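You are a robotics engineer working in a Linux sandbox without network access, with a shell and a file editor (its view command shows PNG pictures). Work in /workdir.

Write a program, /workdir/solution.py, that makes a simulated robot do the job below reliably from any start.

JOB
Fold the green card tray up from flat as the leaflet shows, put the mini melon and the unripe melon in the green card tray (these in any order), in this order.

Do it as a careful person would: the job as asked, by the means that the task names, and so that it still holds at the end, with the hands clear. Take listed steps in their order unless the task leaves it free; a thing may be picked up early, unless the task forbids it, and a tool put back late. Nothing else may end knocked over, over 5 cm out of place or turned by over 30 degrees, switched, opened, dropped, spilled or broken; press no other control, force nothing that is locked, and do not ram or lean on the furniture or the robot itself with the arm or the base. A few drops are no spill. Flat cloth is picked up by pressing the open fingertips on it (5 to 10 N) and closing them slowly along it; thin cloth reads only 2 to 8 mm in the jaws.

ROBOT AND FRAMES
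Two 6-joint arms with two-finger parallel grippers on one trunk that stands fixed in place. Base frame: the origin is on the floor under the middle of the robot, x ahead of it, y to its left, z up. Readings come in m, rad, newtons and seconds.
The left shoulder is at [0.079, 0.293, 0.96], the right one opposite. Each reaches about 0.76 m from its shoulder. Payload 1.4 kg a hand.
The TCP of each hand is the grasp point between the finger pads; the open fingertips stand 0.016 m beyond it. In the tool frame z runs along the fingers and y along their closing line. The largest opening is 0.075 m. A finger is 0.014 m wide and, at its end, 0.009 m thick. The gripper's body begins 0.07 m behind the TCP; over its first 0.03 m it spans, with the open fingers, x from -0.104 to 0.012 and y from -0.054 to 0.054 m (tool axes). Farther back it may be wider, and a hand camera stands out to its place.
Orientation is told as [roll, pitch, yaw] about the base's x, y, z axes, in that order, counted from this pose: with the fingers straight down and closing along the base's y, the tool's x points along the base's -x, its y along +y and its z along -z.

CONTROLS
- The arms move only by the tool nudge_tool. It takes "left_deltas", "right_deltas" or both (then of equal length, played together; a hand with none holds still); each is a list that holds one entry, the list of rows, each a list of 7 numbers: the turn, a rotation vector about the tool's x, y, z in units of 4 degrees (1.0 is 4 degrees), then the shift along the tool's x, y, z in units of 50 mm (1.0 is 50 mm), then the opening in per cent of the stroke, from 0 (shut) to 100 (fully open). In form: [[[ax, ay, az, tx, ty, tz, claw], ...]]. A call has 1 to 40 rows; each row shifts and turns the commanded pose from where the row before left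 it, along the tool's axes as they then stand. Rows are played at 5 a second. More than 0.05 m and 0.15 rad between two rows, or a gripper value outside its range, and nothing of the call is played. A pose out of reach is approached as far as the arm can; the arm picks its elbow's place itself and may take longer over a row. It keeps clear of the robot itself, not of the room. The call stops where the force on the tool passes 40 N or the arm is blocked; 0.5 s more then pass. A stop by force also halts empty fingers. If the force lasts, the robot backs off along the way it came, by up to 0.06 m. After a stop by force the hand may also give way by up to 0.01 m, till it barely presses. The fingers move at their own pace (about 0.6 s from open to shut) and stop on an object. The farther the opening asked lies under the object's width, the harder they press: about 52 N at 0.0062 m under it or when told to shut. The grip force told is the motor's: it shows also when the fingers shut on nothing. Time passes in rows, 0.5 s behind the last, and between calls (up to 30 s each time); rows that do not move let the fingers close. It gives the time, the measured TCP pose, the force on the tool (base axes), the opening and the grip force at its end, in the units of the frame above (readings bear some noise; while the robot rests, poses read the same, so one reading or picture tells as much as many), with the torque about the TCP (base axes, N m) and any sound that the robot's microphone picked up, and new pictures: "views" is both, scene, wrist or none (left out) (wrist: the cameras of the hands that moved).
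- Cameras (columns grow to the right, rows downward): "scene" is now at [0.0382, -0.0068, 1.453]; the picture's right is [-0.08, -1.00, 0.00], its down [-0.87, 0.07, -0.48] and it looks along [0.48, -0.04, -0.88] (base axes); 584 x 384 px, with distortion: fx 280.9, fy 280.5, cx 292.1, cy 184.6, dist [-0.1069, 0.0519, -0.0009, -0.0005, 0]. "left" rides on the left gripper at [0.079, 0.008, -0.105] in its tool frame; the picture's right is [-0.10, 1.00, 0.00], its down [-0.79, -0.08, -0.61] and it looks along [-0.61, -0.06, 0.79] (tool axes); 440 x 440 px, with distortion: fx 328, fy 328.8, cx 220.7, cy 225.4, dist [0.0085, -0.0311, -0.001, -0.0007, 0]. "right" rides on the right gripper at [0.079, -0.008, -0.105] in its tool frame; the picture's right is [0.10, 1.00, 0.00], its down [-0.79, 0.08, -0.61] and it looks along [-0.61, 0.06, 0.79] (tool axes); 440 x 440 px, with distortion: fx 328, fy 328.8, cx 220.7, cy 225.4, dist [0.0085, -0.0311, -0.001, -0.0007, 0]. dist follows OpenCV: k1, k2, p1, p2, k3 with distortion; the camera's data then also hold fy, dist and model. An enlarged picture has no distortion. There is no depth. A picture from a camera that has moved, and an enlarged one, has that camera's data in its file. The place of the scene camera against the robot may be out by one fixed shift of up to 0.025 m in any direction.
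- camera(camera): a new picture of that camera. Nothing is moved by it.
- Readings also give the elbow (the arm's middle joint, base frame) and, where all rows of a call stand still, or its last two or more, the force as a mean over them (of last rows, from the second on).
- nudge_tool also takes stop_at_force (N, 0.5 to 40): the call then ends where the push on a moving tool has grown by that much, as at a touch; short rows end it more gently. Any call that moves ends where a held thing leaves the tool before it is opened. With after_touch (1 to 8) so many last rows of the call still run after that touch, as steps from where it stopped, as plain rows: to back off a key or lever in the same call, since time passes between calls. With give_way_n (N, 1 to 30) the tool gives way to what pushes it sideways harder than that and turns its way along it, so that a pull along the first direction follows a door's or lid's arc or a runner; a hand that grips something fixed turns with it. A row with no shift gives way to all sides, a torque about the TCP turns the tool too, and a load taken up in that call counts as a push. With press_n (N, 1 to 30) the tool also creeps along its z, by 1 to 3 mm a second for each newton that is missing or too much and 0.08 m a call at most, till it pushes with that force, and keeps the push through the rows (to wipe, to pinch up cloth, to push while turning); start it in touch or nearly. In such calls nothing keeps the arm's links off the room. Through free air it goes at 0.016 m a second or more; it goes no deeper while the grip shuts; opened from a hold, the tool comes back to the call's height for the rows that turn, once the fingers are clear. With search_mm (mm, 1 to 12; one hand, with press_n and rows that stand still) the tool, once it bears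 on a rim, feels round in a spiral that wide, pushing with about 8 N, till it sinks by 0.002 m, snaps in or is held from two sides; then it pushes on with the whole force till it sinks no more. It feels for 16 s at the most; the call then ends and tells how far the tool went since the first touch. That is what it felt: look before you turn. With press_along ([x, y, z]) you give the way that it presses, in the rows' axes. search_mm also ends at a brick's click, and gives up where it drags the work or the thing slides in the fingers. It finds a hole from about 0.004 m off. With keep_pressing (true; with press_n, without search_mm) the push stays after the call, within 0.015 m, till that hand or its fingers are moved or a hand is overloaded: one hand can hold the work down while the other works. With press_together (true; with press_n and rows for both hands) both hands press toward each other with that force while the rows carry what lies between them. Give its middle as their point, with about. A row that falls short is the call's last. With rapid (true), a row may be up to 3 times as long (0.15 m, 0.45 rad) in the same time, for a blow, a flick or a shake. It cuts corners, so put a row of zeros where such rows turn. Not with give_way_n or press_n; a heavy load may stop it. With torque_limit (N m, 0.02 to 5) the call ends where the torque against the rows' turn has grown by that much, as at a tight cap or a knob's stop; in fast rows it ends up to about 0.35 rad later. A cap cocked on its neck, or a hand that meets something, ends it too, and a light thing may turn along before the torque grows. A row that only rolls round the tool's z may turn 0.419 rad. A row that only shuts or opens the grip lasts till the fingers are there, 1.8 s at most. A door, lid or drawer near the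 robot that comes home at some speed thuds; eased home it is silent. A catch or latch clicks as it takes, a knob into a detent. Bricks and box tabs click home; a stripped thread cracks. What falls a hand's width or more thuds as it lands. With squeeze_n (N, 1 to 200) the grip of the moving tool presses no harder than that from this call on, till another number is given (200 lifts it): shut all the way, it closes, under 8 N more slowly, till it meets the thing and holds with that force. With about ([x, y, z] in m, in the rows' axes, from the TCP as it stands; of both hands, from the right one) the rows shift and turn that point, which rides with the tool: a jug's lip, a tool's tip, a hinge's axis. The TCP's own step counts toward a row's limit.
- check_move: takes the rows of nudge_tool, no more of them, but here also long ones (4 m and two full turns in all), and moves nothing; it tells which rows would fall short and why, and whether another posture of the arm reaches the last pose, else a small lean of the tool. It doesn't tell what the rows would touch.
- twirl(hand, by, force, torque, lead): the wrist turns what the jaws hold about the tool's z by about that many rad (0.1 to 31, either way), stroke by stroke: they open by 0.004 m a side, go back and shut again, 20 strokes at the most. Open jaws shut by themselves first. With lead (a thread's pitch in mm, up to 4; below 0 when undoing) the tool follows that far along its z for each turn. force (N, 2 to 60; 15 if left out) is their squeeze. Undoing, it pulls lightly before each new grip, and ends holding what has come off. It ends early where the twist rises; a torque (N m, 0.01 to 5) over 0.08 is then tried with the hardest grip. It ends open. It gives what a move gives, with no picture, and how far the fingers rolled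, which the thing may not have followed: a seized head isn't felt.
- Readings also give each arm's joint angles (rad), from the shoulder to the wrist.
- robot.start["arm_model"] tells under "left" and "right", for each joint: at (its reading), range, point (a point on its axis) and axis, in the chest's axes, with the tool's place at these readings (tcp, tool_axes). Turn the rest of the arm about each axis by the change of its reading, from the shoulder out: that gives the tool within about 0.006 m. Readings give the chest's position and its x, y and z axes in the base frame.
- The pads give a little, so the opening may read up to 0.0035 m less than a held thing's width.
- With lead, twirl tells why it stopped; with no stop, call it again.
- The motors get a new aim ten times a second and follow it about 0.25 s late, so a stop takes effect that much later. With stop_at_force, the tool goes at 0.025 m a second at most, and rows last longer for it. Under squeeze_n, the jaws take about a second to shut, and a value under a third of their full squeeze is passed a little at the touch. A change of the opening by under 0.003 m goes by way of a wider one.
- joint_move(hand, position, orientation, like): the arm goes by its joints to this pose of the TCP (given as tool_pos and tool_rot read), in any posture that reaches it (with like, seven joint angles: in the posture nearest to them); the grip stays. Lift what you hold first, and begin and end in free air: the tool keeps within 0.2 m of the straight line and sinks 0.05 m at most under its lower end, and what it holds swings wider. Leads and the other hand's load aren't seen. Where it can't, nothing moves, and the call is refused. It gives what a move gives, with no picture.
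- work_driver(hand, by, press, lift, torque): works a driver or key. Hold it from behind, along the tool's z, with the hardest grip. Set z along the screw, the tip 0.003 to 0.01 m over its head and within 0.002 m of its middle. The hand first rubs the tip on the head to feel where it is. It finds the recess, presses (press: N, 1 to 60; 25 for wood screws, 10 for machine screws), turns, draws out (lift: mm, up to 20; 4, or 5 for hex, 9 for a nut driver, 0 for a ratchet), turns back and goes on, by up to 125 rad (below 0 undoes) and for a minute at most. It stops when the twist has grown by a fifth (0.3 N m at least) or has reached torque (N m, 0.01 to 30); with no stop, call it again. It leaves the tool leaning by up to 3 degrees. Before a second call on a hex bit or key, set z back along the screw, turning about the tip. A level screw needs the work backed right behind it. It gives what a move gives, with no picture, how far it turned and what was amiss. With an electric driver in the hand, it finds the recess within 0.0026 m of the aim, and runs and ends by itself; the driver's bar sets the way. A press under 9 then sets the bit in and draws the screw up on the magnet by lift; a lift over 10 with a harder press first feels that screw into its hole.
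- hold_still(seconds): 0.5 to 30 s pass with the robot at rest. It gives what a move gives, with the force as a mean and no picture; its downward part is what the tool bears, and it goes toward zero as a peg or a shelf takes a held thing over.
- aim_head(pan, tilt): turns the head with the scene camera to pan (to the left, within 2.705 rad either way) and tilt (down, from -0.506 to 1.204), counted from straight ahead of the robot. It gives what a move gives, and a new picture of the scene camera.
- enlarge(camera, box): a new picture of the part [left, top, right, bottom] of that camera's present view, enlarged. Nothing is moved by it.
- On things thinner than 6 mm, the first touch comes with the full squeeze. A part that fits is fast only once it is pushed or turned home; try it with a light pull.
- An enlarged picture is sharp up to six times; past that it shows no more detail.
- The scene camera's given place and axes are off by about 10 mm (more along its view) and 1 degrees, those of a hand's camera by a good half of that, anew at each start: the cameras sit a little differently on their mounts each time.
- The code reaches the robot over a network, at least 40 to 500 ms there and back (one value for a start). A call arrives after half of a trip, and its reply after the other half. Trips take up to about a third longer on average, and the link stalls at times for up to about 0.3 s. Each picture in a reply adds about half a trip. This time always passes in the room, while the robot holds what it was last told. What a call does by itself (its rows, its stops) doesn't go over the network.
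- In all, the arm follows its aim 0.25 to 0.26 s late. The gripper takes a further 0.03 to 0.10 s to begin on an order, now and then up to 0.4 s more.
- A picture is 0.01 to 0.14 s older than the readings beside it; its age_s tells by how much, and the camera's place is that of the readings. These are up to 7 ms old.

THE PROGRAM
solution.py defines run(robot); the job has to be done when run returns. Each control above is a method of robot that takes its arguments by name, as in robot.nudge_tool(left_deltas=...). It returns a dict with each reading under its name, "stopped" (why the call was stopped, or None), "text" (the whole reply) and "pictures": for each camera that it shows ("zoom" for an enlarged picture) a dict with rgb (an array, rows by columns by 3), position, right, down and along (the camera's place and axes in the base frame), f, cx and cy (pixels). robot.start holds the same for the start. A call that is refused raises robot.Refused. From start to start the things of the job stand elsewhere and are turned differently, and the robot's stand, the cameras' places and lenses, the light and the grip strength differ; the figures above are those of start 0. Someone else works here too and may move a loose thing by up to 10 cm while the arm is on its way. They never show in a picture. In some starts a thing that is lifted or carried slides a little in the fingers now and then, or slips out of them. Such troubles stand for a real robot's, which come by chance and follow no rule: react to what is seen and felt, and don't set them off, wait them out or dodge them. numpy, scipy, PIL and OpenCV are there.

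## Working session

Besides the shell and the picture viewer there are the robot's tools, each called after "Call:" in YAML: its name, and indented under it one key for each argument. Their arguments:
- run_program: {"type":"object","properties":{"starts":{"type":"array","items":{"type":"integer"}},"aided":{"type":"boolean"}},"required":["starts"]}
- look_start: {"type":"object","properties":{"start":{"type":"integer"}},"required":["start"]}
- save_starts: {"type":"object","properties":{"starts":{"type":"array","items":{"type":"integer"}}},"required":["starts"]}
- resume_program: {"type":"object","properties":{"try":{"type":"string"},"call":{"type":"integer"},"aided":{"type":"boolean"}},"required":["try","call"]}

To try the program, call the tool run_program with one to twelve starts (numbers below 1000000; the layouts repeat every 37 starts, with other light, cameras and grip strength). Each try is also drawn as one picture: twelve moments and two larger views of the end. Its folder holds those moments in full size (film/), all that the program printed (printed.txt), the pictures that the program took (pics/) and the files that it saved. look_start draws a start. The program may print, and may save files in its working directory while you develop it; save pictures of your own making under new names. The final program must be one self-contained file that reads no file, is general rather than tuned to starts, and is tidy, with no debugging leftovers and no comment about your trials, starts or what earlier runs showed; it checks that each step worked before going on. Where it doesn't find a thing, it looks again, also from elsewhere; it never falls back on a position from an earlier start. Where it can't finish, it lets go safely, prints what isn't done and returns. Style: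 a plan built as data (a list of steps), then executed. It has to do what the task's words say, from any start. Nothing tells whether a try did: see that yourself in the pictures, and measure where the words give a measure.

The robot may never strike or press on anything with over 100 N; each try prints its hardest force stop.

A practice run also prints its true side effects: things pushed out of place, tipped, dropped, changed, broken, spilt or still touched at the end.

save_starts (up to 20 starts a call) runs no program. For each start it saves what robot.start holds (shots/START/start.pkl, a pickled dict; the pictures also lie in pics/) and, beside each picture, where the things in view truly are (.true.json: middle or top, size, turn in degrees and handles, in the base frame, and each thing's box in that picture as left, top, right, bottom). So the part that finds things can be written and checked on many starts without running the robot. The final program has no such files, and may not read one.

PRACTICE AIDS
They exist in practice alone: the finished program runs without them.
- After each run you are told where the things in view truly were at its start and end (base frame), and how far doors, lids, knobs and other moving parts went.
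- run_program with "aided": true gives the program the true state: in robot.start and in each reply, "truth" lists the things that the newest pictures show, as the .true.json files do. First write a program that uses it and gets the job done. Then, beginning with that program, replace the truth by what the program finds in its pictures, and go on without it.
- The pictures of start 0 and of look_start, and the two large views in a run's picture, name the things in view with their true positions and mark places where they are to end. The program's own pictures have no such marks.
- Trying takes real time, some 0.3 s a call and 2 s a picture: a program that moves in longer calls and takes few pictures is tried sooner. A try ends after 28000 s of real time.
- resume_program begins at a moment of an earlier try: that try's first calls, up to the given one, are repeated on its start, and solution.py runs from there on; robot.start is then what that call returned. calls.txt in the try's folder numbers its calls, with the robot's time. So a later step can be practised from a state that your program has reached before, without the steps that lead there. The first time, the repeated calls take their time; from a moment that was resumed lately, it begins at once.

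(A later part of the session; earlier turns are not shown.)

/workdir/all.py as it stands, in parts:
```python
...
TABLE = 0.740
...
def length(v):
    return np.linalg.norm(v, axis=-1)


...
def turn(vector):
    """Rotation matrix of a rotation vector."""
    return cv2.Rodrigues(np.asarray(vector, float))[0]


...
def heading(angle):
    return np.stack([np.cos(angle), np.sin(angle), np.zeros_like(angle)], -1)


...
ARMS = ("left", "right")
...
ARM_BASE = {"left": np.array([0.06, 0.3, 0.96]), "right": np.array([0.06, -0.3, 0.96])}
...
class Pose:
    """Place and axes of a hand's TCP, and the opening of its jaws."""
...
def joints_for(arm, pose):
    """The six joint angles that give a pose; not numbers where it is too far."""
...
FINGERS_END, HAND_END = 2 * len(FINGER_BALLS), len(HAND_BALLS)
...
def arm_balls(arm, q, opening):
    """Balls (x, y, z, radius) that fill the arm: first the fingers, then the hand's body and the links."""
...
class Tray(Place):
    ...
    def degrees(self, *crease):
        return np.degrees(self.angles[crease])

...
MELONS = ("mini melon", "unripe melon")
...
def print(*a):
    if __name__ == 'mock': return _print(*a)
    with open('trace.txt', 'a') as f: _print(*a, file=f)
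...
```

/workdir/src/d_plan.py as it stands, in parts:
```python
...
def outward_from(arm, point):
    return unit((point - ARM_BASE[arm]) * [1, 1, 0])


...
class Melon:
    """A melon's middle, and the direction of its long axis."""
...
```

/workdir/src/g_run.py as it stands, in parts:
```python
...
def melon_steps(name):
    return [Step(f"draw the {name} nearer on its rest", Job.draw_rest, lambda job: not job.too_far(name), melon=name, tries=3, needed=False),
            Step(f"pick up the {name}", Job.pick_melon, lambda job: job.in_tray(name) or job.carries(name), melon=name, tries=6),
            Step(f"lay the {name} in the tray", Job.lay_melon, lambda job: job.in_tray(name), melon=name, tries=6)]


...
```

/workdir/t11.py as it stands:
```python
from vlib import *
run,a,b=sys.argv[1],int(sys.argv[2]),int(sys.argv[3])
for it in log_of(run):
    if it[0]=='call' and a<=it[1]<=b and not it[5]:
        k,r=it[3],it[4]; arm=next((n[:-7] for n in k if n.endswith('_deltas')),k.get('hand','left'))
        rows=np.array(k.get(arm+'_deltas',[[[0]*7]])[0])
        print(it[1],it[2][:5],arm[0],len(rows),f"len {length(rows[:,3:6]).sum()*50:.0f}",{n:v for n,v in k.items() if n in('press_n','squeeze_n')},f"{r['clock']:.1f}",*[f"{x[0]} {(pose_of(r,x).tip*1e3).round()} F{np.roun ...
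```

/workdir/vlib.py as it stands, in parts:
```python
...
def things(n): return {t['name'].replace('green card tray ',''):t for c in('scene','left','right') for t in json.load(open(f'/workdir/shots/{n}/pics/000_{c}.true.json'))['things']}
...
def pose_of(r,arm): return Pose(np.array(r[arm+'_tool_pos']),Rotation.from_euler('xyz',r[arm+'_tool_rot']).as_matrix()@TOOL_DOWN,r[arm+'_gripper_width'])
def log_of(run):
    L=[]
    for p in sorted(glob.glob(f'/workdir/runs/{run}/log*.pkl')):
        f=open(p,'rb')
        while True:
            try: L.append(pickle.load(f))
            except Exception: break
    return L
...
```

```bash
cd /workdir; python3 tr.py 052 14,18,34,21,5 | grep -v '^#.* lay ' | sed -E 's/stage [123] lag \[[^]]*\] (now \[[^]]*\]) \w \[[^]]*\] F\[[^]]*\] w[0-9.]*/\1/g; s/melons m \[[^]]*\] off \[[^]]*\] -?[0-9]+ ?//g; s/; u \[[^]]*\] off \[[^]]*\] -?[0-9]+//g; s/ nearer on its rest//; s/grasp [^;]*; close [^;]*; grasp [^;]*; now [^;]*; close [^;]*; grasp [^;]*; now [^;]*;//' | cut -c1-330
```

```text
--- 14
survey (.306,.241,-55) W1,-2 share .92 4mm scene [7 8 -26 -3 -12 13] mounts {'l': [1.0, -1.0, -2.0], 'r': [1.0, 5.0, 6.0]}; rest (.751,.039,61) None; leaflet [.481 .311] 44 [-.013 -.003]
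#24 30s draw mini melon; rest (.751,.039,61) None; slide [-100 0]; close [2 -0 3] off [8 4 2] -3; above rest l [397 237 19] F[1 0 2] w.0; slid l [338 161 -5] F[5 7 4] w.0; rest (.744,.042,62) true [.744, .036] 61
#36 112s draw mini melon; rest (.746,.042,62) true [.744, .036] 61; slide [-90 0]; close [2 -0 4] off [7 3 3] -3; above rest l [393 238 19] F[-2 -2 2] w.0; slid l [340 166 -5] F[4 7 4] w.0; rest (.739,.042,62) true [.739, .036] 63
#48 141s draw mini melon; rest (.736,.042,63) true [.739, .036] 63; slide [-130 0]; close [-0 -1 6] off [5 3 5] -3; above rest l [386 224 14] F[-7 -5 2] w.0; slid l [309 121 -5] F[5 5 3] w.0; rest (.735,.042,63) true [.73, .036] 63
#60 167s pick up mini melon;  close [-1 1 0] off [9 4 1] 0; grasp r short 10 tilt 58 slope 27 skew 14; now [1 -2 1]; gripped r [435 204 39] F[-0 5 2] w53.6; risen r [435 201 82] F[-0 -2 -3] w53.6
#89 220s draw unripe melon; rest (.735,.042,63) true [.729, .036] 63; slide [-130 0]; MOVED unripe melon is not where it was l [357 175 75] F[-4 -3 2] w74.8
#94 232s draw unripe melon; rest (.735,.042,63) true [.729, .038] 63; slide [-130 0]; MOVED unripe melon is not where it was l [355 173 76] F[-3 -1 1] w74.8
#100 254s draw unripe melon; rest (.735,.042,63) true [.729, .038] 63; slide [-130 0]; MOVED unripe melon is not where it was l [355 172 69] F[-4 -3 1] w74.8
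#106 275s draw unripe melon; rest (.735,.042,63) true [.729, .038] 63; slide [-130 0]; MOVED unripe melon is not where it was l [354 176 75] F[-3 -2 1] w74.8
#112 291s draw unripe melon; rest (.735,.042,63) true [.729, .038] 63; slide [-130 0]; MOVED unripe melon is not where it was l [354 176 73] F[0 -1 1] w74.8
#118 310s draw unripe melon; rest (.735,.042,63) true [.729, .038] 63; slide [-130 0]; MOVED unripe melon is not where it was l [353 174 74] F[-2 -1 1] w74.8
#124 325s draw unripe melon; rest (.735,.042,63) true [.729, .038] 63; slide [-130 0]; MOVED unripe melon is not where it was l [356 174 75] F[1 -0 1] w74.8
#130 344s draw unripe melon; rest (.735,.042,63) true [.729, .038] 63; slide [-130 0]; MOVED unripe melon is not where it was l [358 172 75] F[-3 -3 1] w74.8
#136 363s draw unripe melon; rest (.735,.042,63) true [.729, .038] 63; slide [-130 0]; MOVED unripe melon is not where it was l [357 175 71] F[-3 -3 1] w74.8
#142 384s draw unripe melon; rest (.735,.042,63) true [.729, .038] 63; slide [-130 0]; MOVED unripe melon is not where it was l [357 173 74] F[-3 -1 1] w74.8
#148 400s draw unripe melon; rest (.735,.044,63) true [.729, .038] 63; slide [-79 -14]; MOVED unripe melon is not where it was l [354 174 74] F[-2 -2 1] w74.8
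#154 418s draw unripe melon; rest (.735,.042,63) true [.729, .038] 63; slide [-130 0]; MOVED unripe melon is not where it was l [357 174 72] F[1 -0 1] w74.8
#160 437s pick up unripe melon; grasp l short 16 tilt 60 slope 35 skew 27; close [16 -2 -4] off [23 2 -4] -2; now [-2 -2 1]; close [0 3 3] off [24 5 -1] -6; now [-1 -1 -1]; close [-7 -2 2] off [16 3 0] 5; now [-2 -3 -1]; gripped l [396 280 31] F[-6 -5 1] w48.2; STOP #172 stopped in row 4 (left hand): held thing left tool; comman
#180 473s pick up unripe melon; !! no hand can reach unripe melon
#186 480s pick up unripe melon; !! no hand can reach unripe melon; Stopped: could not pick up unripe melon Not done: put melons in tray; put melons' rest back.
--- 18
survey (.362,.145,-54) W2,-2 share .91 12mm scene [-21 -21 -5 -14 -22 13] mounts {'l': [-6.0, .0, 3.0], 'r': [-5.0, 3.0, 7.0]}; rest (.768,-.131,94) None; leaflet [.506 .396] 46 [.004 .006]
#24 30s draw unripe melon; rest (.768,-.131,94) None; slide [-108 19]; close [-5 5 2] off [4 5 1] -2; above rest r [437 138 23] F[-1 -1 2] w.0; slid r [361 61 3] F[6 7 4] w.0; rest (.748,-.130,92) true [.758, -.131] 93
#36 128s draw unripe melon; rest (.748,-.130,92) true [.758, -.131] 93; slide [-94 34]; close [-5 7 0] off [5 6 -0] 1; above rest r [430 136 22] F[-3 -6 2] w.0; STOP #43 row19 r 40N; !! right hand was stopped: row19 r 40N
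#51 167s draw unripe melon; rest (.742,-.127,91) true [.738, -.129] 92; slide [-94 34]; close [-5 5 4] off [5 4 3] -1; above rest r [418 118 22] F[-2 -6 2] w.0; STOP #58 row16 r 40N; !! right hand was stopped: row16 r 40N
#66 204s pick up unripe melon;  close [-3 0 2] off [16 9 2] 15; grasp r short 5 tilt 54 slope 14 skew 6; now [1 -0 -0]; gripped r [473 133 25] F[2 6 0] w53.0; risen r [471 131 69] F[-3 -4 -2] w53.0
#94 267s draw mini melon; rest (.733,-.123,92) true [.725, -.122] 93; slide [-79 14]; MOVED mini melon is not where it was l [-236 121 328] F[-0 -0 1] w75.0
#99 276s draw mini melon; rest (.735,-.123,93) true [.725, -.122] 93; slide [-79 14]; MOVED mini melon is not where it was l [-236 121 328] F[0 0 -0] w75.0
#105 302s draw mini melon; rest (.735,-.123,93) true [.725, -.122] 93; slide [-79 14]; MOVED mini melon is not where it was l [-236 121 328] F[-0 -1 0] w75.0
#111 323s draw mini melon; rest (.733,-.123,92) true [.725, -.122] 93; slide [-79 14]; MOVED mini melon is not where it was l [-236 121 328] F[1 1 -0] w75.0
#117 341s draw mini melon; rest (.733,-.123,92) true [.725, -.122] 93; slide [-79 14]; MOVED mini melon is not where it was l [-236 121 328] F[-0 -0 0] w75.0
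#123 356s draw mini melon; rest (.733,-.123,92) true [.725, -.122] 93; slide [-79 14]; MOVED mini melon is not where it was l [-236 121 328] F[0 0 -0] w75.0
#129 371s draw mini melon; rest (.733,-.123,92) true [.725, -.122] 93; slide [-79 14]; MOVED mini melon is not where it was l [-236 121 328] F[0 0 0] w75.0
#135 386s draw mini melon; rest (.733,-.123,92) true [.725, -.122] 93; slide [-79 14]; MOVED mini melon is not where it was l [-236 121 328] F[-0 -0 -1] w75.0
#141 405s draw mini melon; rest (.735,-.123,93) true [.725, -.122] 93; slide [-79 14]; MOVED mini melon is not where it was l [-236 121 328] F[0 -0 -0] w75.0
#147 419s draw mini melon; rest (.735,-.123,93) true [.725, -.122] 93; slide [-79 14]; MOVED mini melon is not where it was l [-236 121 328] F[0 0 1] w75.0
#153 433s draw mini melon; rest (.735,-.123,93) true [.725, -.122] 93; slide [-79 14]; MOVED mini melon is not where it was l [-236 121 328] F[1 0 0] w75.0
#159 445s draw mini melon; rest (.735,-.123,92) true [.725, -.122] 93; slide [-79 14]; MOVED mini melon is not where it was l [-236 121 328] F[-0 -1 -0] w75.0
#165 458s pick up mini melon;  close [-1 1 2] off [16 3 0] 6; grasp r short 10 tilt 57 slope 22 skew 12; now [-0 -0 0]; gripped r [401 184 27] F[2 5 -0] w53.6; risen r [400 182 73] F[-2 -7 -1] w53.6
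#194 509s slide rest back; rest (.733,-.123,93) true [.725, -.122] 93; slide [35 -8]; above rest r [427 127 27] F[-2 -5 0] w.0; STOP #199 row12 r 40N; !! right hand was stopped: row12 r 40N
#207 536s slide rest back; rest (.735,-.121,94) true [.725, -.122] 93; slide [33 -10]; above rest r [423 130 26] F[-1 0 1] w.0; STOP #212 row16 r 40N; !! right hand was stopped: row16 r 40N
#220 562s slide rest back; rest (.757,-.127,94) true [.725, -.122] 93; slide [11 -4]; above rest r [442 144 24] F[-2 -6 2] w.2; STOP #225 row14 r 40N; !! right hand was stopped: row14 r 40N; aim l E--+4
--- 34
survey (.364,.248,-13) W0,-1 share .91 9mm scene [-6 -6 -4 4 -13 -7] mounts {'l': [-6.0, 1.0, 7.0], 'r': [3.0, 2.0, -6.0]}; rest (.714,-.040,151) None; leaflet [.552 .38 ] 50 [-.015 .019]
#24 30s draw mini melon; rest (.714,-.040,151) None; slide [-113 41]; !! no hand can reach melons' rest
#31 84s draw mini melon; rest (.714,-.040,150) None; slide [-113 41]; !! no hand can reach melons' rest
#38 92s draw mini melon; rest (.714,-.040,151) None; slide [-113 41]; !! no hand can reach melons' rest
#45 100s pick up mini melon;  close [2 0 0] off [9 10 -1] -8; grasp r short 5 tilt 52 slope 15 skew 3; now [1 0 0]; gripped r [362 -161 32] F[-4 -3 1] w52.6; risen r [360 -163 75] F[3 2 -3] w52.6
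#75 155s draw unripe melon; rest (.712,-.040,151) true [.709, -.037] 151; slide [-113 41]; close [-10 2 4] off [-4 -1 4] 1; above rest r [369 -188 31] F[-7 -4 2] w.3; STOP #82 row18 r 40N; !! right hand was stopped: row18 r 40N
#90 190s draw unripe melon; rest (.710,-.036,152) true [.709, -.037] 151; slide [-98 17]; close [-7 -3 5] off [-1 -7 4] 2; above rest r [367 -187 33] F[-6 -5 1] w.0; STOP #97 row20 r 40N; !! right hand was stopped: row20 r 40N
#105 232s draw unripe melon; rest (.690,-.031,151) true [.705, -.032] 152; slide [-79 14]; close [-10 3 3] off [-4 -0 3] 1; above rest r [341 -195 30] F[-6 -4 2] w.1; STOP #112 row18 r 40N; !! right hand was stopped: row18 r 40N
#120 265s pick up unripe melon;  close [-4 -1 2] off [7 14 -3] 9; grasp r short 5 tilt 58 slope 27 skew 11; now [3 2 0]; gripped r [406 -169 37] F[-6 -4 2] w53.0; risen r [403 -172 78] F[-3 -2 -3] w52.7
#148 312s slide rest back; rest (.670,-.018,152) true [.663, -.016] 153; slide [44 -22]; above rest r [331 -173 35] F[-3 -4 0] w.0; STOP #153 row18 r 40N; !! right hand was stopped: row18 r 40N
#161 347s slide rest back; rest (.703,-.033,150) true [.663, -.016] 153; slide [11 -7]; above rest r [367 -181 37] F[-6 -4 1] w.1; slid r [368 -188 14] F[-12 -5 15] w.1; rest (.703,-.033,150) true [.663, -.016] 153
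--- 21
survey (.412,.057,-59) W2,-2 share .92 11mm scene [-9 7 6 20 -16 6] mounts {'l': [8.0, 6.0, -14.0], 'r': [-8.0, -6.0, -1.0]}; rest (.702,-.028,73) None; leaflet [.481 .251] 55 [-.012 .002]
#24 27s pick up mini melon;  close [-1 2 1] off [9 4 1] 6; grasp r short 0 tilt 46 slope 21 skew 3; now [0 -1 5]; gripped r [248 183 27] F[-1 -3 8] w53.2; risen r [246 181 71] F[-0 -2 -3] w53.2
#50 133s draw unripe melon; rest (.700,-.024,72) true [.695, -.024] 72; !! there is no room for rest
#57 137s draw unripe melon; rest (.702,-.024,71) true [.695, -.024] 72; !! there is no room for rest
#64 141s draw unripe melon; rest (.700,-.024,72) true [.695, -.024] 72; !! there is no room for rest
#71 145s pick up unripe melon;  close [3 2 1] off [18 -3 2] -6; grasp l short 10 tilt 60 slope 20 skew 13; now [-1 0 -2]; gripped l [193 257 28] F[5 4 0] w54.5; risen l [190 255 96] F[-4 -3 -2] w54.5
--- 5
survey (.322,.112,-35) W0,-1 share .92 12mm scene [1 15 -10 2 -10 -28] mounts {'l': [5.0, 8.0, 2.0], 'r': [-1.0, -.0, 2.0]}; rest (.686,-.084,35) None; leaflet [.559 .216] 61 [-.008 .008]
#24 34s pick up unripe melon;  close [1 -1 -2] off [-4 -7 -0] -1; grasp r short 5 tilt 25 slope 17 skew 3; now [0 1 1]; gripped r [394 2 22] F[1 1 0] w52.9; risen r [391 2 96] F[-4 -8 -1] w52.9
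#51 141s draw mini melon; rest (.686,-.084,33) true [.685, -.075] 34; slide [-60 0]; close [-9 4 2] off [-6 -8 1] -5; above rest r [384 32 33] F[-4 -5 1] w.0; STOP #58 row16 r 40N; !! right hand was stopped: row16 r 40N
#66 187s draw mini melon; rest (.686,-.084,33) true [.685, -.075] 34; slide [-49 -9]; close [-8 4 2] off [-5 -8 1] -4; above rest r [397 27 32] F[-5 -7 1] w.0; STOP #73 row17 r 40N; !! right hand was stopped: row17 r 40N
#81 235s draw mini melon; rest (.682,-.084,34) true [.685, -.075] 34; slide [-49 -9]; close [-8 5 3] off [-5 -8 2] -3; above rest r [392 25 30] F[-4 -6 1] w.1; slid r [362 -4 15] F[7 7 7] w.1; rest (.659,-.083,34) true [.68, -.075] 35
#93 274s pick up mini melon;  close [0 -0 0] off [-3 -7 3] -3; grasp r short 10 tilt 42 slope 37 skew 5; now [2 1 0]; gripped r [408 79 30] F[1 4 -0] w54.0; risen r [405 75 100] F[4 9 -2] w54.0
#119 345s slide rest back; rest (.657,-.083,34) true [.657, -.075] 36; slide [29 -0]; above rest r [365 10 23] F[-3 -4 2] w.1; slid r [383 18 8] F[-14 -9 21] w.1; rest (.675,-.086,34) true [.657, -.075] 36
```

```bash
cd /workdir; python3 t11.py 052_start0 55 60; cat sh.py; python3 sh.py 052_start0 3 1 52-66
```

```text
56 nudge r 3 len 0 {} 194.2 l [ 320.  410. 1068.] F[1. 0. 0.] w74.7 g0 r [ 653. -162.  827.] F[-4. -1. -0.] w0.0 g40 
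57 nudge r 8 len 87 {} 196.6 l [ 320.  410. 1068.] F[ 1. -1. -0.] w74.7 g0 r [ 693. -141.  755.] F[-6. -1.  2.] w0.0 g40 
58 nudge r 26 len 173 {} 200.6 l [ 320.  410. 1068.] F[ 0. -1. -0.] w74.7 g0 r [ 680. -140.  743.] F[-6. -1.  1.] w0.0 g0 
59 nudge l 2 len 0 {} 201.8 l [ 320.  410. 1068.] F[ 1. -1. -1.] w74.7 g0 r [ 679. -140.  743.] F[-5. -1.  3.] w0.0 g0 
60 nudge r 2 len 0 {} 203.0 l [ 320.  410. 1068.] F[-1.  0. -0.] w74.7 g0 r [ 679. -140.  743.] F[-5. -2.  2.] w0.0 g0 
"""sh.py RUN_startN cols scale n1 n2 ... | a-b : montage of logged pictures"""
from vlib import *
run=sys.argv[1]; S=shots_of(run); ns=[]
for a in sys.argv[4:]:
    if '-' in a: lo,hi=map(int,a.split('-')); ns+=[n for n in S if lo<=n<=hi]
    else: ns.append(int(a))
ims=[]
for n in ns:
    im=decode(S[n][1])['rgb'][...,::-1]; s=float(sys.argv[3])*440/max(im.shape[:2])
    im=cv2.resize(im,None,fx=s,fy=s,interpolation=cv2.INTER_AREA).copy(); cv2.putText(im,f'{n} {S[n][0]}',(4,16),0,.5,(255,255,255),1); ims.append(im)
montage(ims,int(sys.argv[2])); print(ns)
[52, 53, 55, 64, 65, 66]
```

View /workdir/v/a.png

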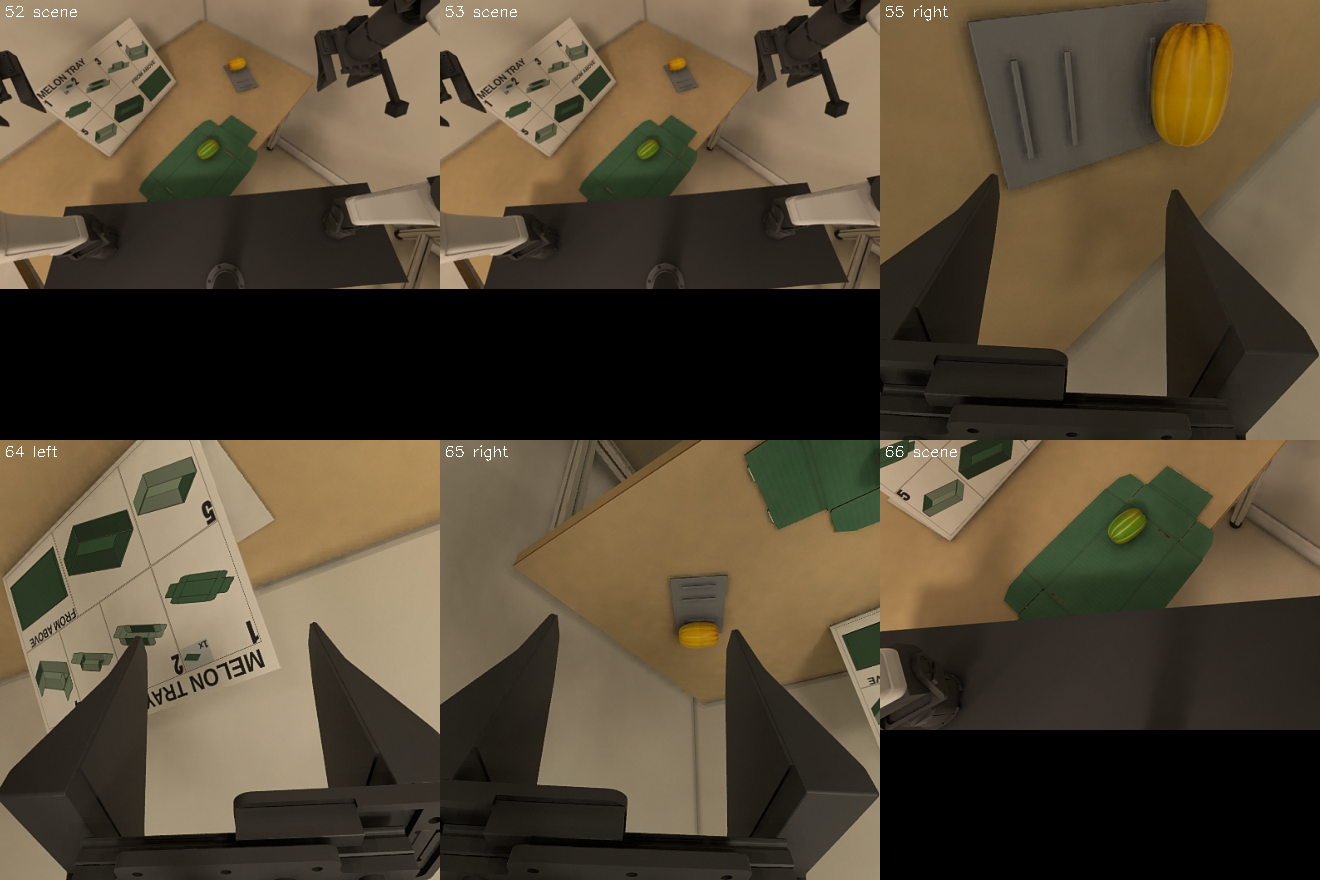

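```bash
cd /workdir; cat > t29.py <<'E'
from vlib import *
L=log_of(sys.argv[1]); C={it[1]:it for it in L if it[0]=='call'}
n=int(sys.argv[2]); it=C[n]; arm='right' if 'right_deltas' in it[3] else 'left'; P=pose_of(C[n-1][4],arm)
print(it[4]['stopped']); print('q',np.round(C[n-1][4][arm+'_joint angles'],2),np.round(it[4][arm+'_joint angles'],2), 'z',P.R[:,2].round(2),'x',P.R[:,0].round(2))
for i,row in enumerate(it[3][arm+'_deltas'][0]):
    row=np.array(row); P=Pose(P.p+P.R@row[3:6]*.05,P.R@turn(row[:3]*np.radians(4))); q=joints_for(arm,P); b=arm_balls(arm,q,0.); low=b[:,2]-b[:,3]-TABLE
    print(i+1,((P.tip-[0,0,TABLE])*1e3).round(),q.round(2),'body low',round(low[FINGERS_END:].min()*1e3),low[FINGERS_END:].argmin()+FINGERS_END,'fin',round(low[:FINGERS_END].min()*1e3),low[:FINGERS_END].argmin())
E
python3 t29.py 052_start0 58 | head -24; python3 t29.py 052_start4 184 | head -20
```

```text
stopped in row 16 (right hand): the force on the tool passed its limit at 40 N (the readings are from after the stop); the commanded pose is now the measured one
q [0.17 1.3  0.   0.74 0.58 1.54 1.67] [0.18 1.18 0.   1.07 0.3  1.54 1.7 ] z [ 0.48  0.12 -0.87] x [-0.1   0.99  0.07]
1 [ 693. -141.    9.] [0.17 1.31 0.74 0.57 1.54 1.67] body low 54 22 fin 5 11
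2 [ 693. -141.    3.] [0.17 1.32 0.74 0.56 1.54 1.67] body low 48 22 fin -1 11
3 [ 688. -142.   -2.] [0.17 1.32 0.75 0.57 1.54 1.66] body low 45 22 fin -6 11
4 [ 684. -144.   -8.] [0.17 1.33 0.75 0.58 1.55 1.66] body low 41 22 fin -12 11
5 [ 680. -145.  -14.] [0.17 1.33 0.76 0.59 1.55 1.66] body low 37 22 fin -17 11
6 [ 676. -146.  -19.] [0.17 1.34 0.76 0.6  1.55 1.66] body low 33 22 fin -23 11
7 [ 671. -148.  -25.] [0.17 1.34 0.76 0.61 1.56 1.66] body low 30 22 fin -28 11
8 [ 667. -147.  -28.] [0.17 1.35 0.76 0.62 1.55 1.66] body low 28 22 fin -31 11
9 [ 662. -147.  -31.] [0.17 1.35 0.77 0.64 1.55 1.65] body low 26 22 fin -34 11
10 [ 657. -146.  -33.] [0.17 1.35 0.77 0.65 1.55 1.65] body low 25 22 fin -37 11
11 [ 650. -146.  -33.] [0.18 1.3  0.86 0.6  1.55 1.65] body low 25 22 fin -36 11
12 [ 643. -146.  -33.] [0.18 1.26 0.94 0.56 1.55 1.65] body low 26 22 fin -36 11
13 [ 636. -147.  -32.] [0.18 1.22 1.02 0.52 1.55 1.66] body low 26 22 fin -35 11
14 [ 629. -147.  -32.] [0.18 1.19 1.09 0.49 1.55 1.66] body low 26 22 fin -35 11
15 [ 622. -147.  -31.] [0.18 1.16 1.15 0.46 1.55 1.66] body low 27 22 fin -34 11
16 [ 615. -147.  -31.] [0.19 1.13 1.21 0.43 1.55 1.66] body low 27 22 fin -34 11
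17 [ 608. -147.  -31.] [0.19 1.1  1.27 0.4  1.55 1.66] body low 28 22 fin -34 11
18 [ 601. -147.  -30.] [0.19 1.08 1.32 0.37 1.55 1.67] body low 28 22 fin -33 11
19 [ 595. -147.  -30.] [0.19 1.05 1.37 0.34 1.55 1.67] body low 28 22 fin -33 11
20 [ 588. -147.  -29.] [0.2  1.03 1.42 0.32 1.56 1.67] body low 29 22 fin -32 11
21 [ 581. -148.  -29.] [0.2  1.   1.47 0.29 1.56 1.67] body low 29 22 fin -32 11
22 [ 574. -148.  -28.] [0.2  0.98 1.51 0.27 1.56 1.67] body low 30 22 fin -32 11
stopped in row 17 (right hand): the force on the tool passed its limit at 40 N (the readings are from after the stop); the commanded pose is now the measured one
q [ 0.41  1.05  0.    1.27  0.11  1.61 -1.66] [ 0.4   1.19  0.    1.07  0.16  1.62 -1.67] z [ 0.61  0.22 -0.76] x [ 0.43 -0.9   0.08]
1 [665. -94.  29.] [ 0.41  1.07  1.27  0.1   1.61 -1.65] body low 56 32 fin 24 0
2 [665. -94.  23.] [ 0.41  1.08  1.27  0.08  1.61 -1.65] body low 50 32 fin 18 0
3 [661. -96.  18.] [ 0.41  1.08  1.27  0.09  1.61 -1.65] body low 47 32 fin 12 0
4 [658. -97.  12.] [ 0.41  1.09  1.28  0.11  1.61 -1.65] body low 44 32 fin 7 0
5 [654. -98.   7.] [ 0.41  1.09  1.28  0.12  1.6  -1.65] body low 40 32 fin 2 0
6 [650. -99.   2.] [ 0.41  1.1   1.28  0.13  1.6  -1.65] body low 37 32 fin -3 0
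7 [ 646. -100.   -4.] [ 0.41  1.1   1.28  0.14  1.6  -1.64] body low 33 32 fin -8 0
8 [ 642. -101.   -9.] [ 0.41  1.11  1.29  0.15  1.59 -1.64] body low 30 32 fin -14 0
9 [ 646. -100.   -5.] [ 0.41  1.1   1.28  0.14  1.59 -1.64] body low 32 32 fin -10 0
10 [649. -99.  -2.] [ 0.41  1.1   1.28  0.12  1.59 -1.65] body low 34 32 fin -7 0
11 [653. -97.   2.] [ 0.41  1.1   1.28  0.11  1.59 -1.65] body low 36 32 fin -3 0
12 [658. -96.   1.] [ 0.4   1.12  1.23  0.14  1.59 -1.65] body low 36 32 fin -4 0
13 [664. -95.   1.] [ 0.4   1.15  1.19  0.16  1.59 -1.65] body low 35 32 fin -4 0
14 [670. -93.   1.] [ 0.4   1.17  1.13  0.19  1.59 -1.65] body low 35 32 fin -4 0
15 [675. -92.   0.] [ 0.4   1.2   1.08  0.22  1.59 -1.65] body low 35 32 fin -5 0
16 [681. -90.  -0.] [ 0.4   1.23  1.02  0.24  1.59 -1.66] body low 34 32 fin -5 0
17 [687. -89.  -1.] [ 0.4   1.26  0.96  0.28  1.59 -1.66] body low 34 32 fin -5 0
18 [692. -88.  -1.] [ 0.39  1.29  0.9   0.31  1.59 -1.66] body low 34 32 fin -6 0
```

```bash
cd /workdir; cat t12.py | head -20; for s in $(ls -d runs/051_* | sed 's/.*start//'); do python3 tr.py 051 $s | grep -E '^---|melon' | grep -v '^survey\| lay ' | sed -E 's/stage [123] lag \[[^]]*\] (now \[[^]]*\]) \w \[[^]]*\] F\[[^]]*\] w[0-9.]*/\1/g; s/(melons|;) [mu] \[[^]]*\] off \[[^]]*\] -?[0-9]+ ?//g; s/ u \[[^]]*\] off \[[^]]*\] -?[0-9]+//g; s/grasp [^;]*; close [^;]*; grasp [^;]*; now [^;]*; close [^;]*; grasp [^;]*; now [^;]*;//; s/SEE.*//' | cut -c1-300 | head -9; done
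```

```text
from vlib import *

rows=[]
for n in range(37):
    T=things(n)
    for k in MELONS:
        m=Melon(np.array(T[k]['centre']),np.radians(T[k]['yaw'])); d=(m.centre-ARM_BASE['right'])[:2]; r=length(d)
        if r>.66:
            a=np.degrees(np.arccos(abs(heading(m.yaw)[:2]@d/r)))
            c,p=plan_alone([('right',melon_grasp(m,'right',s)) for s in (0,.004,.008,.011,.014,.017,.02,.025)],[Ground(m.centre[2]-.032)])
            if p is None: rows.append((r,f'{n} {k[0]} r {r:.3f} ang {a:.0f} NONE {m.centre}')); continue
            rows.append((r,f"{n} {k[0]} {m.centre[:2]} r {r:.3f} ang {a:.0f} short {p.path[-1].short*1e3:.0f} tilt {np.degrees(np.arccos(-p.R[2,2])):.0f} slope {np.degrees(np.arcsin(abs(p.R[2,1]))):.0f} skew {np.degrees(np.arcsin(abs(p.R[:,1]@heading(m.yaw)))):.0f}"))
for r,s in sorted(rows)[::-1]: print(s)
--- 21
#614 1233s pick up mini melon;; grasp r short 6 tilt 42 slope 17 skew 1;; grasp r short 6 tilt 48 slope 10 skew 4; now [1 -5 -1];; grasp r short 0 tilt 51 slope 14 skew 0; now [0 1 0];; grasp r short 0 tilt 49 slope 13 skew 8; now [1 0 -0]; gripped r [71 296 28] F[-1 6 2] w56.3; risen r [70 292 71] 
#650 1303s pick up unripe melon;; grasp l short 6 tilt 60 slope 31 skew 6; ; grasp l short 10 tilt 60 slope 31 skew 10; now [1 1 -1]; ; grasp l short 6 tilt 60 slope 20 skew 12; now [1 1 -0]; melons; MOVED unripe melon is not where it was l [-48 271 77] F[4 5 -2] w74.7
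#658 1319s pick up unripe melon;; grasp l short 6 tilt 60 slope 31 skew 6; ; grasp l short 10 tilt 60 slope 31 skew 10; now [-2 0 -2]; ; grasp l short 6 tilt 60 slope 20 skew 11; now [1 0 -1]; melons; MOVED unripe melon is not where it was l [-49 272 79] F[4 4 -3] w74.7
#667 1339s pick up unripe melon;; grasp l short 6 tilt 60 slope 31 skew 6; ; grasp l short 10 tilt 60 slope 31 skew 9; now [2 0 -2]; ; grasp l short 6 tilt 60 slope 20 skew 12; now [-1 0 -1]; melons; MOVED unripe melon is not where it was l [-48 272 78] F[4 5 -2] w74.7
#676 1359s pick up unripe melon;; grasp l short 6 tilt 60 slope 31 skew 6; ; grasp l short 10 tilt 60 slope 31 skew 9; now [3 3 -2]; ; grasp l short 6 tilt 60 slope 20 skew 13; now [-1 0 -0]; melons; MOVED unripe melon is not where it was l [-48 273 78] F[3 4 -2] w74.7
#685 1378s pick up unripe melon;; grasp l short 6 tilt 60 slope 31 skew 6; ; grasp l short 10 tilt 60 slope 31 skew 10; now [1 1 -1]; ; grasp l short 6 tilt 60 slope 20 skew 13; now [2 0 -1]; melons; MOVED unripe melon is not where it was l [-47 272 78] F[3 5 -2] w74.7
#694 1396s pick up unripe melon;; grasp l short 6 tilt 60 slope 31 skew 6; ; grasp l short 6 tilt 60 slope 31 skew 8; now [1 0 3]; ; grasp l short 6 tilt 60 slope 20 skew 12; now [-1 1 0]; melons; MOVED unripe melon is not where it was l [-47 273 77] F[4 4 -2] w74.7
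#703 1415s pick up unripe melon;; grasp l short 6 tilt 60 slope 31 skew 6; ; grasp l short 10 tilt 60 slope 31 skew 9; now [-0 1 -2]; ; grasp l short 6 tilt 60 slope 20 skew 12; now [0 1 1]; melons; MOVED unripe melon is not where it was l [-49 271 79] F[4 5 -2] w74.7
--- 37
#168 387s fold near W; aim l E---8; aim r E---8; hold [0 24] r at [72 -112 20] z(-.19,.23) x-177; STOP #183 row22 r 41N; !! right hand was stopped: row22 r 41N; 
--- 38
#678 1479s roll inner wall of right end over; hold [-78 3] r at [143 -1 93] z(.00,.00) x-90; STOP #692 row30 r 43N; !! right hand was stopped: row30 r 43N; 
--- 41
#446 951s pick up mini melon;; grasp r short 6 tilt 54 slope 16 skew 6;; grasp r short 6 tilt 57 slope 18 skew 8; now [1 -3 -0];; grasp r short 6 tilt 57 slope 18 skew 13; now [0 1 -0];; grasp r short 6 tilt 57 slope 18 skew 13; now [2 -1 0]; gripped r [186 354 33] F[1 -5 3] w53.6; risen r [186 351 
#476 1008s pick up unripe melon;; grasp r short 10 tilt 60 slope 35 skew 7; ; grasp r short 10 tilt 60 slope 35 skew 11; now [3 -1 -1]; ; grasp r short 10 tilt 60 slope 35 skew 12; now [-1 -0 1];; now [7 -6 0]; gripped r [83 342 38] F[-0 1 3] w53.7; STOP #487 stopped in row 4 (right hand): held thin
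#495 1040s pick up mini melon;
#496 1040s pick up unripe melon;; grasp r short 10 tilt 60 slope 35 skew 6; ; grasp r short 14 tilt 60 slope 35 skew 9; now [0 -2 -0]; ; grasp r short 14 tilt 60 slope 39 skew 9; now [0 0 1];; now [11 -12 0]; !! fingers did not get round unripe melon; aim l E-++4 E+-+7
#513 1068s pick up mini melon;
#514 1068s pick up unripe melon;; grasp r short 19 tilt 60 slope 39 skew 12; ; rolled r [109 355 95] F[-0 4 -2] w.0; MOVED unripe melon has been rolled l [-358 -55 328] F[0 -1 0] w75.2
#520 1090s pick up unripe melon;; grasp r short 10 tilt 60 slope 35 skew 3;; now [2 -3 0]; ; now [-0 1 -1]; ; MOVED unripe melon is not where it was l [-358 -55 328] F[-1 1 -0] w75.2
#529 1110s pick up mini melon;
--- 42
#161 drag to (.351,.044,-63) W; aim l s.35W off 13mm W-+38 W++4 E---21 E-++11 E++-11; !! tray is not seen clearly; 
--- 43
#545 1251s roll inner wall of right end over; !! arms cannot reach that part of tray; 
--- 45
#707 1554s pick up mini melon;; grasp r short 0 tilt 12 slope 0 skew 0;; grasp r short 0 tilt 12 slope 0 skew 1; now [3 -1 0]; ; grasp r short 0 tilt 12 slope 0 skew 1; now [-1 -1 -0];; grasp r short 0 tilt 12 slope 0 skew 0; now [-0 -1 -1]; gripped r [352 86 14] F[0 -0 1] w53.2; risen r [351 86 86]
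#740 1637s pick up unripe melon;; grasp r short 0 tilt 12 slope 3 skew 1; ; grasp r short 0 tilt 12 slope 3 skew 2; now [-1 1 -1]; ; grasp r short 0 tilt 12 slope 3 skew 2; now [-1 0 1]; ; grasp r short 0 tilt 12 slope 3 skew 2; now [1 -1 -0]; gripped r [453 104 11] F[1 4 2] w53.5; risen r [453 103 
--- 48
#480 938s pick up unripe melon;; grasp r short 6 tilt 30 slope 29 skew 1;; grasp r short 6 tilt 30 slope 29 skew 0; now [1 5 2];; grasp r short 6 tilt 30 slope 29 skew 0; now [-1 -1 -1];; grasp r short 6 tilt 30 slope 29 skew 0; now [0 1 1]; gripped r [260 352 24] F[2 -6 0] w54.4; risen r [259 348 6
#511 1010s pick up mini melon;; grasp r short 10 tilt 60 slope 60 skew 2; ; grasp r short 25 tilt 54 slope 53 skew 2; now [2 -0 1]; ; grasp r short 25 tilt 54 slope 53 skew 2; now [-0 -1 -1]; ; grasp r short 25 tilt 54 slope 53 skew 2; now [-1 -0 0]; gripped r [220 430 42] F[-2 4 0] w5.1; risen r [2
#530 1038s pick up mini melon; ; ; ; !! mini melon is not seen; aim l E--+6 E-++9 E+-+5 O++4
#551 1061s pick up mini melon; ; ; ; !! mini melon is not seen; aim l E--+6 E-++9 E+-+5 O++4
#573 1085s pick up mini melon; ; ; ; !! mini melon is not seen; aim l E--+6 E-++9 E+-+5 O++4
#595 1109s pick up mini melon; ; ; ; !! mini melon is not seen; aim l E--+6 E-++9 E+-+5
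#617 1133s pick up mini melon; ; ; ; !! mini melon is not seen; aim l E--+6 E-++9 E+-+5; Stopped: could not pick up mini melon Not done: put melons in tray.
--- 50
#602 1466s pick up mini melon; ; grasp r short 0 tilt 32 slope 8 skew 1;; grasp r short 0 tilt 32 slope 8 skew 2; now [-2 -13 4];; grasp r short 0 tilt 32 slope 8 skew 2; STOP #611 stopped in row 2 (right hand): arm was blocked (forearm on something outside); com; !! right hand was stopped: stopped 
#619 1516s pick up mini melon; ; grasp r short 0 tilt 32 slope 8 skew 1;; grasp r short 0 tilt 32 slope 8 skew 2; now [-1 -12 7];; grasp r short 0 tilt 32 slope 8 skew 1; STOP #625 stopped in row 2 (right hand): arm was blocked (forearm on something outside); com; !! right hand was stopped: stopped 
#633 1553s pick up mini melon; ; grasp r short 0 tilt 32 slope 8 skew 1;; grasp r short 0 tilt 32 slope 8 skew 2; now [-4 -13 4];; grasp r short 0 tilt 32 slope 8 skew 2; STOP #639 stopped in row 2 (right hand): arm was blocked (forearm on something outside); com; !! right hand was stopped: stopped 
#647 1588s pick up mini melon; ; grasp r short 0 tilt 32 slope 8 skew 1;; grasp r short 0 tilt 32 slope 8 skew 2; now [-2 -12 4];; grasp r short 0 tilt 32 slope 8 skew 2; STOP #653 stopped in row 2 (right hand): arm was blocked (forearm on something outside); com; !! right hand was stopped: stopped 
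#661 1632s pick up mini melon; ; grasp r short 0 tilt 32 slope 8 skew 1;; grasp r short 0 tilt 32 slope 8 skew 2; now [-4 -12 5];; grasp r short 0 tilt 32 slope 8 skew 2; STOP #667 stopped in row 2 (right hand): arm was blocked (forearm on something outside); com; !! right hand was stopped: stopped 
#675 1670s pick up mini melon; ; grasp r short 0 tilt 32 slope 8 skew 1;; grasp r short 0 tilt 32 slope 8 skew 2; now [-4 -12 4];; grasp r short 0 tilt 32 slope 8 skew 2; STOP #681 stopped in row 2 (right hand): arm was blocked (forearm on something outside); com; !! right hand was stopped: stopped 
--- 51
#631 1349s pick up mini melon;; grasp r short 6 tilt 60 slope 39 skew 14;; grasp r short 10 tilt 61 slope 32 skew 19; now [0 -1 1];; grasp r short 10 tilt 60 slope 25 skew 12; now [0 1 -2];; grasp r short 10 tilt 61 slope 32 skew 16; now [16 -13 2]; !! fingers did not get round mini melon; aim l E--
#651 1385s pick up mini melon;; grasp r short 10 tilt 60 slope 48 skew 3;; grasp r short 14 tilt 60 slope 39 skew 16; now [1 0 -2];; grasp r short 14 tilt 60 slope 39 skew 16; now [1 -1 0];; grasp r short 14 tilt 60 slope 39 skew 14; now [7 -9 0]; !! fingers did not get round mini melon; aim l E--+9
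#668 1410s pick up mini melon;; grasp r short 14 tilt 57 slope 53 skew 5;; rolled l [182 329 73] F[1 1 -3] w.0; MOVED mini melon has been rolled l [124 314 99] F[3 7 -2] w75.0
#675 1428s pick up mini melon;; grasp r short 0 tilt 22 slope 9 skew 1; ; grasp r short 6 tilt 22 slope 9 skew 1; now [3 3 4]; ; grasp r short 6 tilt 22 slope 9 skew 1; now [0 3 -0]; ; grasp r short 6 tilt 22 slope 9 skew 1; now [-2 -1 0]; gripped r [423 188 19] F[1 7 1] w52.8; risen r [423 185 91] 
#703 1493s pick up unripe melon;; !! no hand can reach unripe melon; aim l E--+9 E-++5 E+--4
#709 1496s pick up unripe melon;; !! no hand can reach unripe melon; aim l E--+9 E-++5 E+--4
#715 1500s pick up unripe melon;; !! no hand can reach unripe melon; aim l E--+9 E-++5 E+--5
#721 1504s pick up unripe melon;; !! no hand can reach unripe melon; aim l E--+9 E-++5 E+--5
--- 56
#567 1389s pick up unripe melon;; grasp r short 0 tilt 12 slope 5 skew 2;; grasp r short 0 tilt 12 slope 5 skew 0; now [-1 -2 0];; grasp r short 0 tilt 12 slope 5 skew 1; now [-0 0 -0];; grasp r short 0 tilt 12 slope 5 skew 0; now [1 -1 1]; gripped r [275 152 17] F[-2 1 2] w52.7; risen r [275 153 65
#597 1493s pick up mini melon;; grasp r short 0 tilt 25 slope 4 skew 6; ; grasp r short 0 tilt 25 slope 4 skew 6; now [2 -1 2]; ; grasp r short 0 tilt 25 slope 4 skew 6; now [-1 -1 -1]; ; grasp r short 0 tilt 25 slope 4 skew 8; now [1 1 0]; gripped r [342 229 16] F[2 -6 2] w53.1; risen r [343 228 86
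--- 73
#541 1264s pick up unripe melon;; grasp r short 0 tilt 12 slope 11 skew 1;; grasp r short 0 tilt 12 slope 11 skew 1; now [-2 -1 -0];; grasp r short 0 tilt 12 slope 11 skew 1; now [0 -0 1];; grasp r short 0 tilt 12 slope 11 skew 0; now [0 0 -1]; gripped r [-124 -167 12] F[1 -5 1] w52.7; risen r [-124
#572 1349s pick up mini melon;; grasp l short 6 tilt 45 slope 12 skew 8; ; grasp l short 6 tilt 45 slope 12 skew 8; now [3 -1 -2]; ; grasp l short 0 tilt 48 slope 13 skew 9; now [0 1 1]; ; grasp l short 0 tilt 48 slope 13 skew 14; now [2 -2 2]; gripped l [-82 -269 14] F[1 2 1] w54.5; risen l [-80 -2
```

```bash
cd /workdir; cat > t30.py <<'E'
from vlib import *
rows=[]
for n in range(37):
    T=things(n)
    for k in MELONS:
        m=Melon(np.array(T[k]['centre']),np.radians(T[k]['yaw'])); o=T[[x for x in MELONS if x!=k][0]]['centre']
        d={a:(length((m.centre-ARM_BASE[a])[:2]),np.degrees(np.arccos(abs(outward_from(a,m.centre)@heading(m.yaw))))) for a in ARMS}
        if min(x[0] for x in d.values())>.665: rows.append((min(x[0] for x in d.values()),f"{n}{k[0]} R{d['right'][0]:.3f}/{d['right'][1]:.0f} L{d['left'][0]:.3f}/{d['left'][1]:.0f}"))
for _,r in sorted(rows): print(r)
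for n in range(37):
    t=things(n).get('melon rest')
    if t: print(t); break
print(things(0)['mini melon'])
E
python3 t30.py; cat mock_all.txt
```

```text
34m R0.671/36 L0.682/88
22m R0.671/30 L0.769/19
12u R0.677/0 L0.788/48
25u R0.680/30 L0.718/21
15u R0.682/75 L0.863/31
35u R0.685/76 L0.883/61
12m R0.687/8 L0.720/42
24m R0.687/64 L0.863/72
27u R0.689/20 L0.781/68
28m R0.693/5 L0.882/47
28u R0.694/3 L0.814/43
4m R0.699/6 L0.794/41
7u R0.701/3 L0.752/52
21u R0.728/44 L0.708/5
7m R0.710/11 L0.830/56
18u R0.710/7 L0.849/37
33u R0.710/46 L0.830/89
5m R0.712/77 L0.751/28
17m R0.716/61 L0.869/76
4u R0.717/14 L0.733/35
29m R0.720/55 L0.856/81
14m R0.721/53 L0.727/4
0m R0.726/88 L0.822/43
18m R0.730/14 L0.793/32
34u R0.732/42 L0.781/89
14u R0.804/57 L0.743/12
11m R0.747/76 L0.903/34
{'name': 'melon rest', 'centre': [0.716, -0.137, 0.744], 'size': [0.1, 0.172, 0.009], 'yaw': 106.0, 'tilt': 0, 'foot_top_z': [0.74, 0.749], 'box': [167, 275, 243, 344]}
{'name': 'mini melon', 'centre': [0.764, -0.124, 0.772], 'size': [0.079, 0.054, 0.054], 'yaw': 106.0, 'tilt': 1, 'foot_top_z': [0.744, 0.799], 'box': [189, 328, 237, 363]}
1 (0.430,0.161,-91)  697s cpu 256 costs 1 4 2 3 2 2 1 3 1 0 1 1 0 0 to (0.460,0.131,-91) W ; to (0.370,0.101,-81) W
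6 (0.481,0.207,-82)  749s cpu 262 costs 1 3 3 4 1 2 2 2 1 1 1 1 0 0 to (0.391,0.147,-82) W ; to (0.451,0.147,-82) W ; to (0.421,0.087,-82) W
8 (0.504,0.197,-97)  706s cpu 206 costs 1 5 4 5 1 2 2 2 0 0 1 1 0 0 to (0.414,0.107,-97) W ; to (0.414,0.137,-87) W ; to (0.414,0.077,-87) W
10 (0.463,0.218,-101) 738s cpu 212 costs 1 4 3 4 1 2 2 3 1 0 1 0 0 0 to (0.403,0.068,-101) 
```

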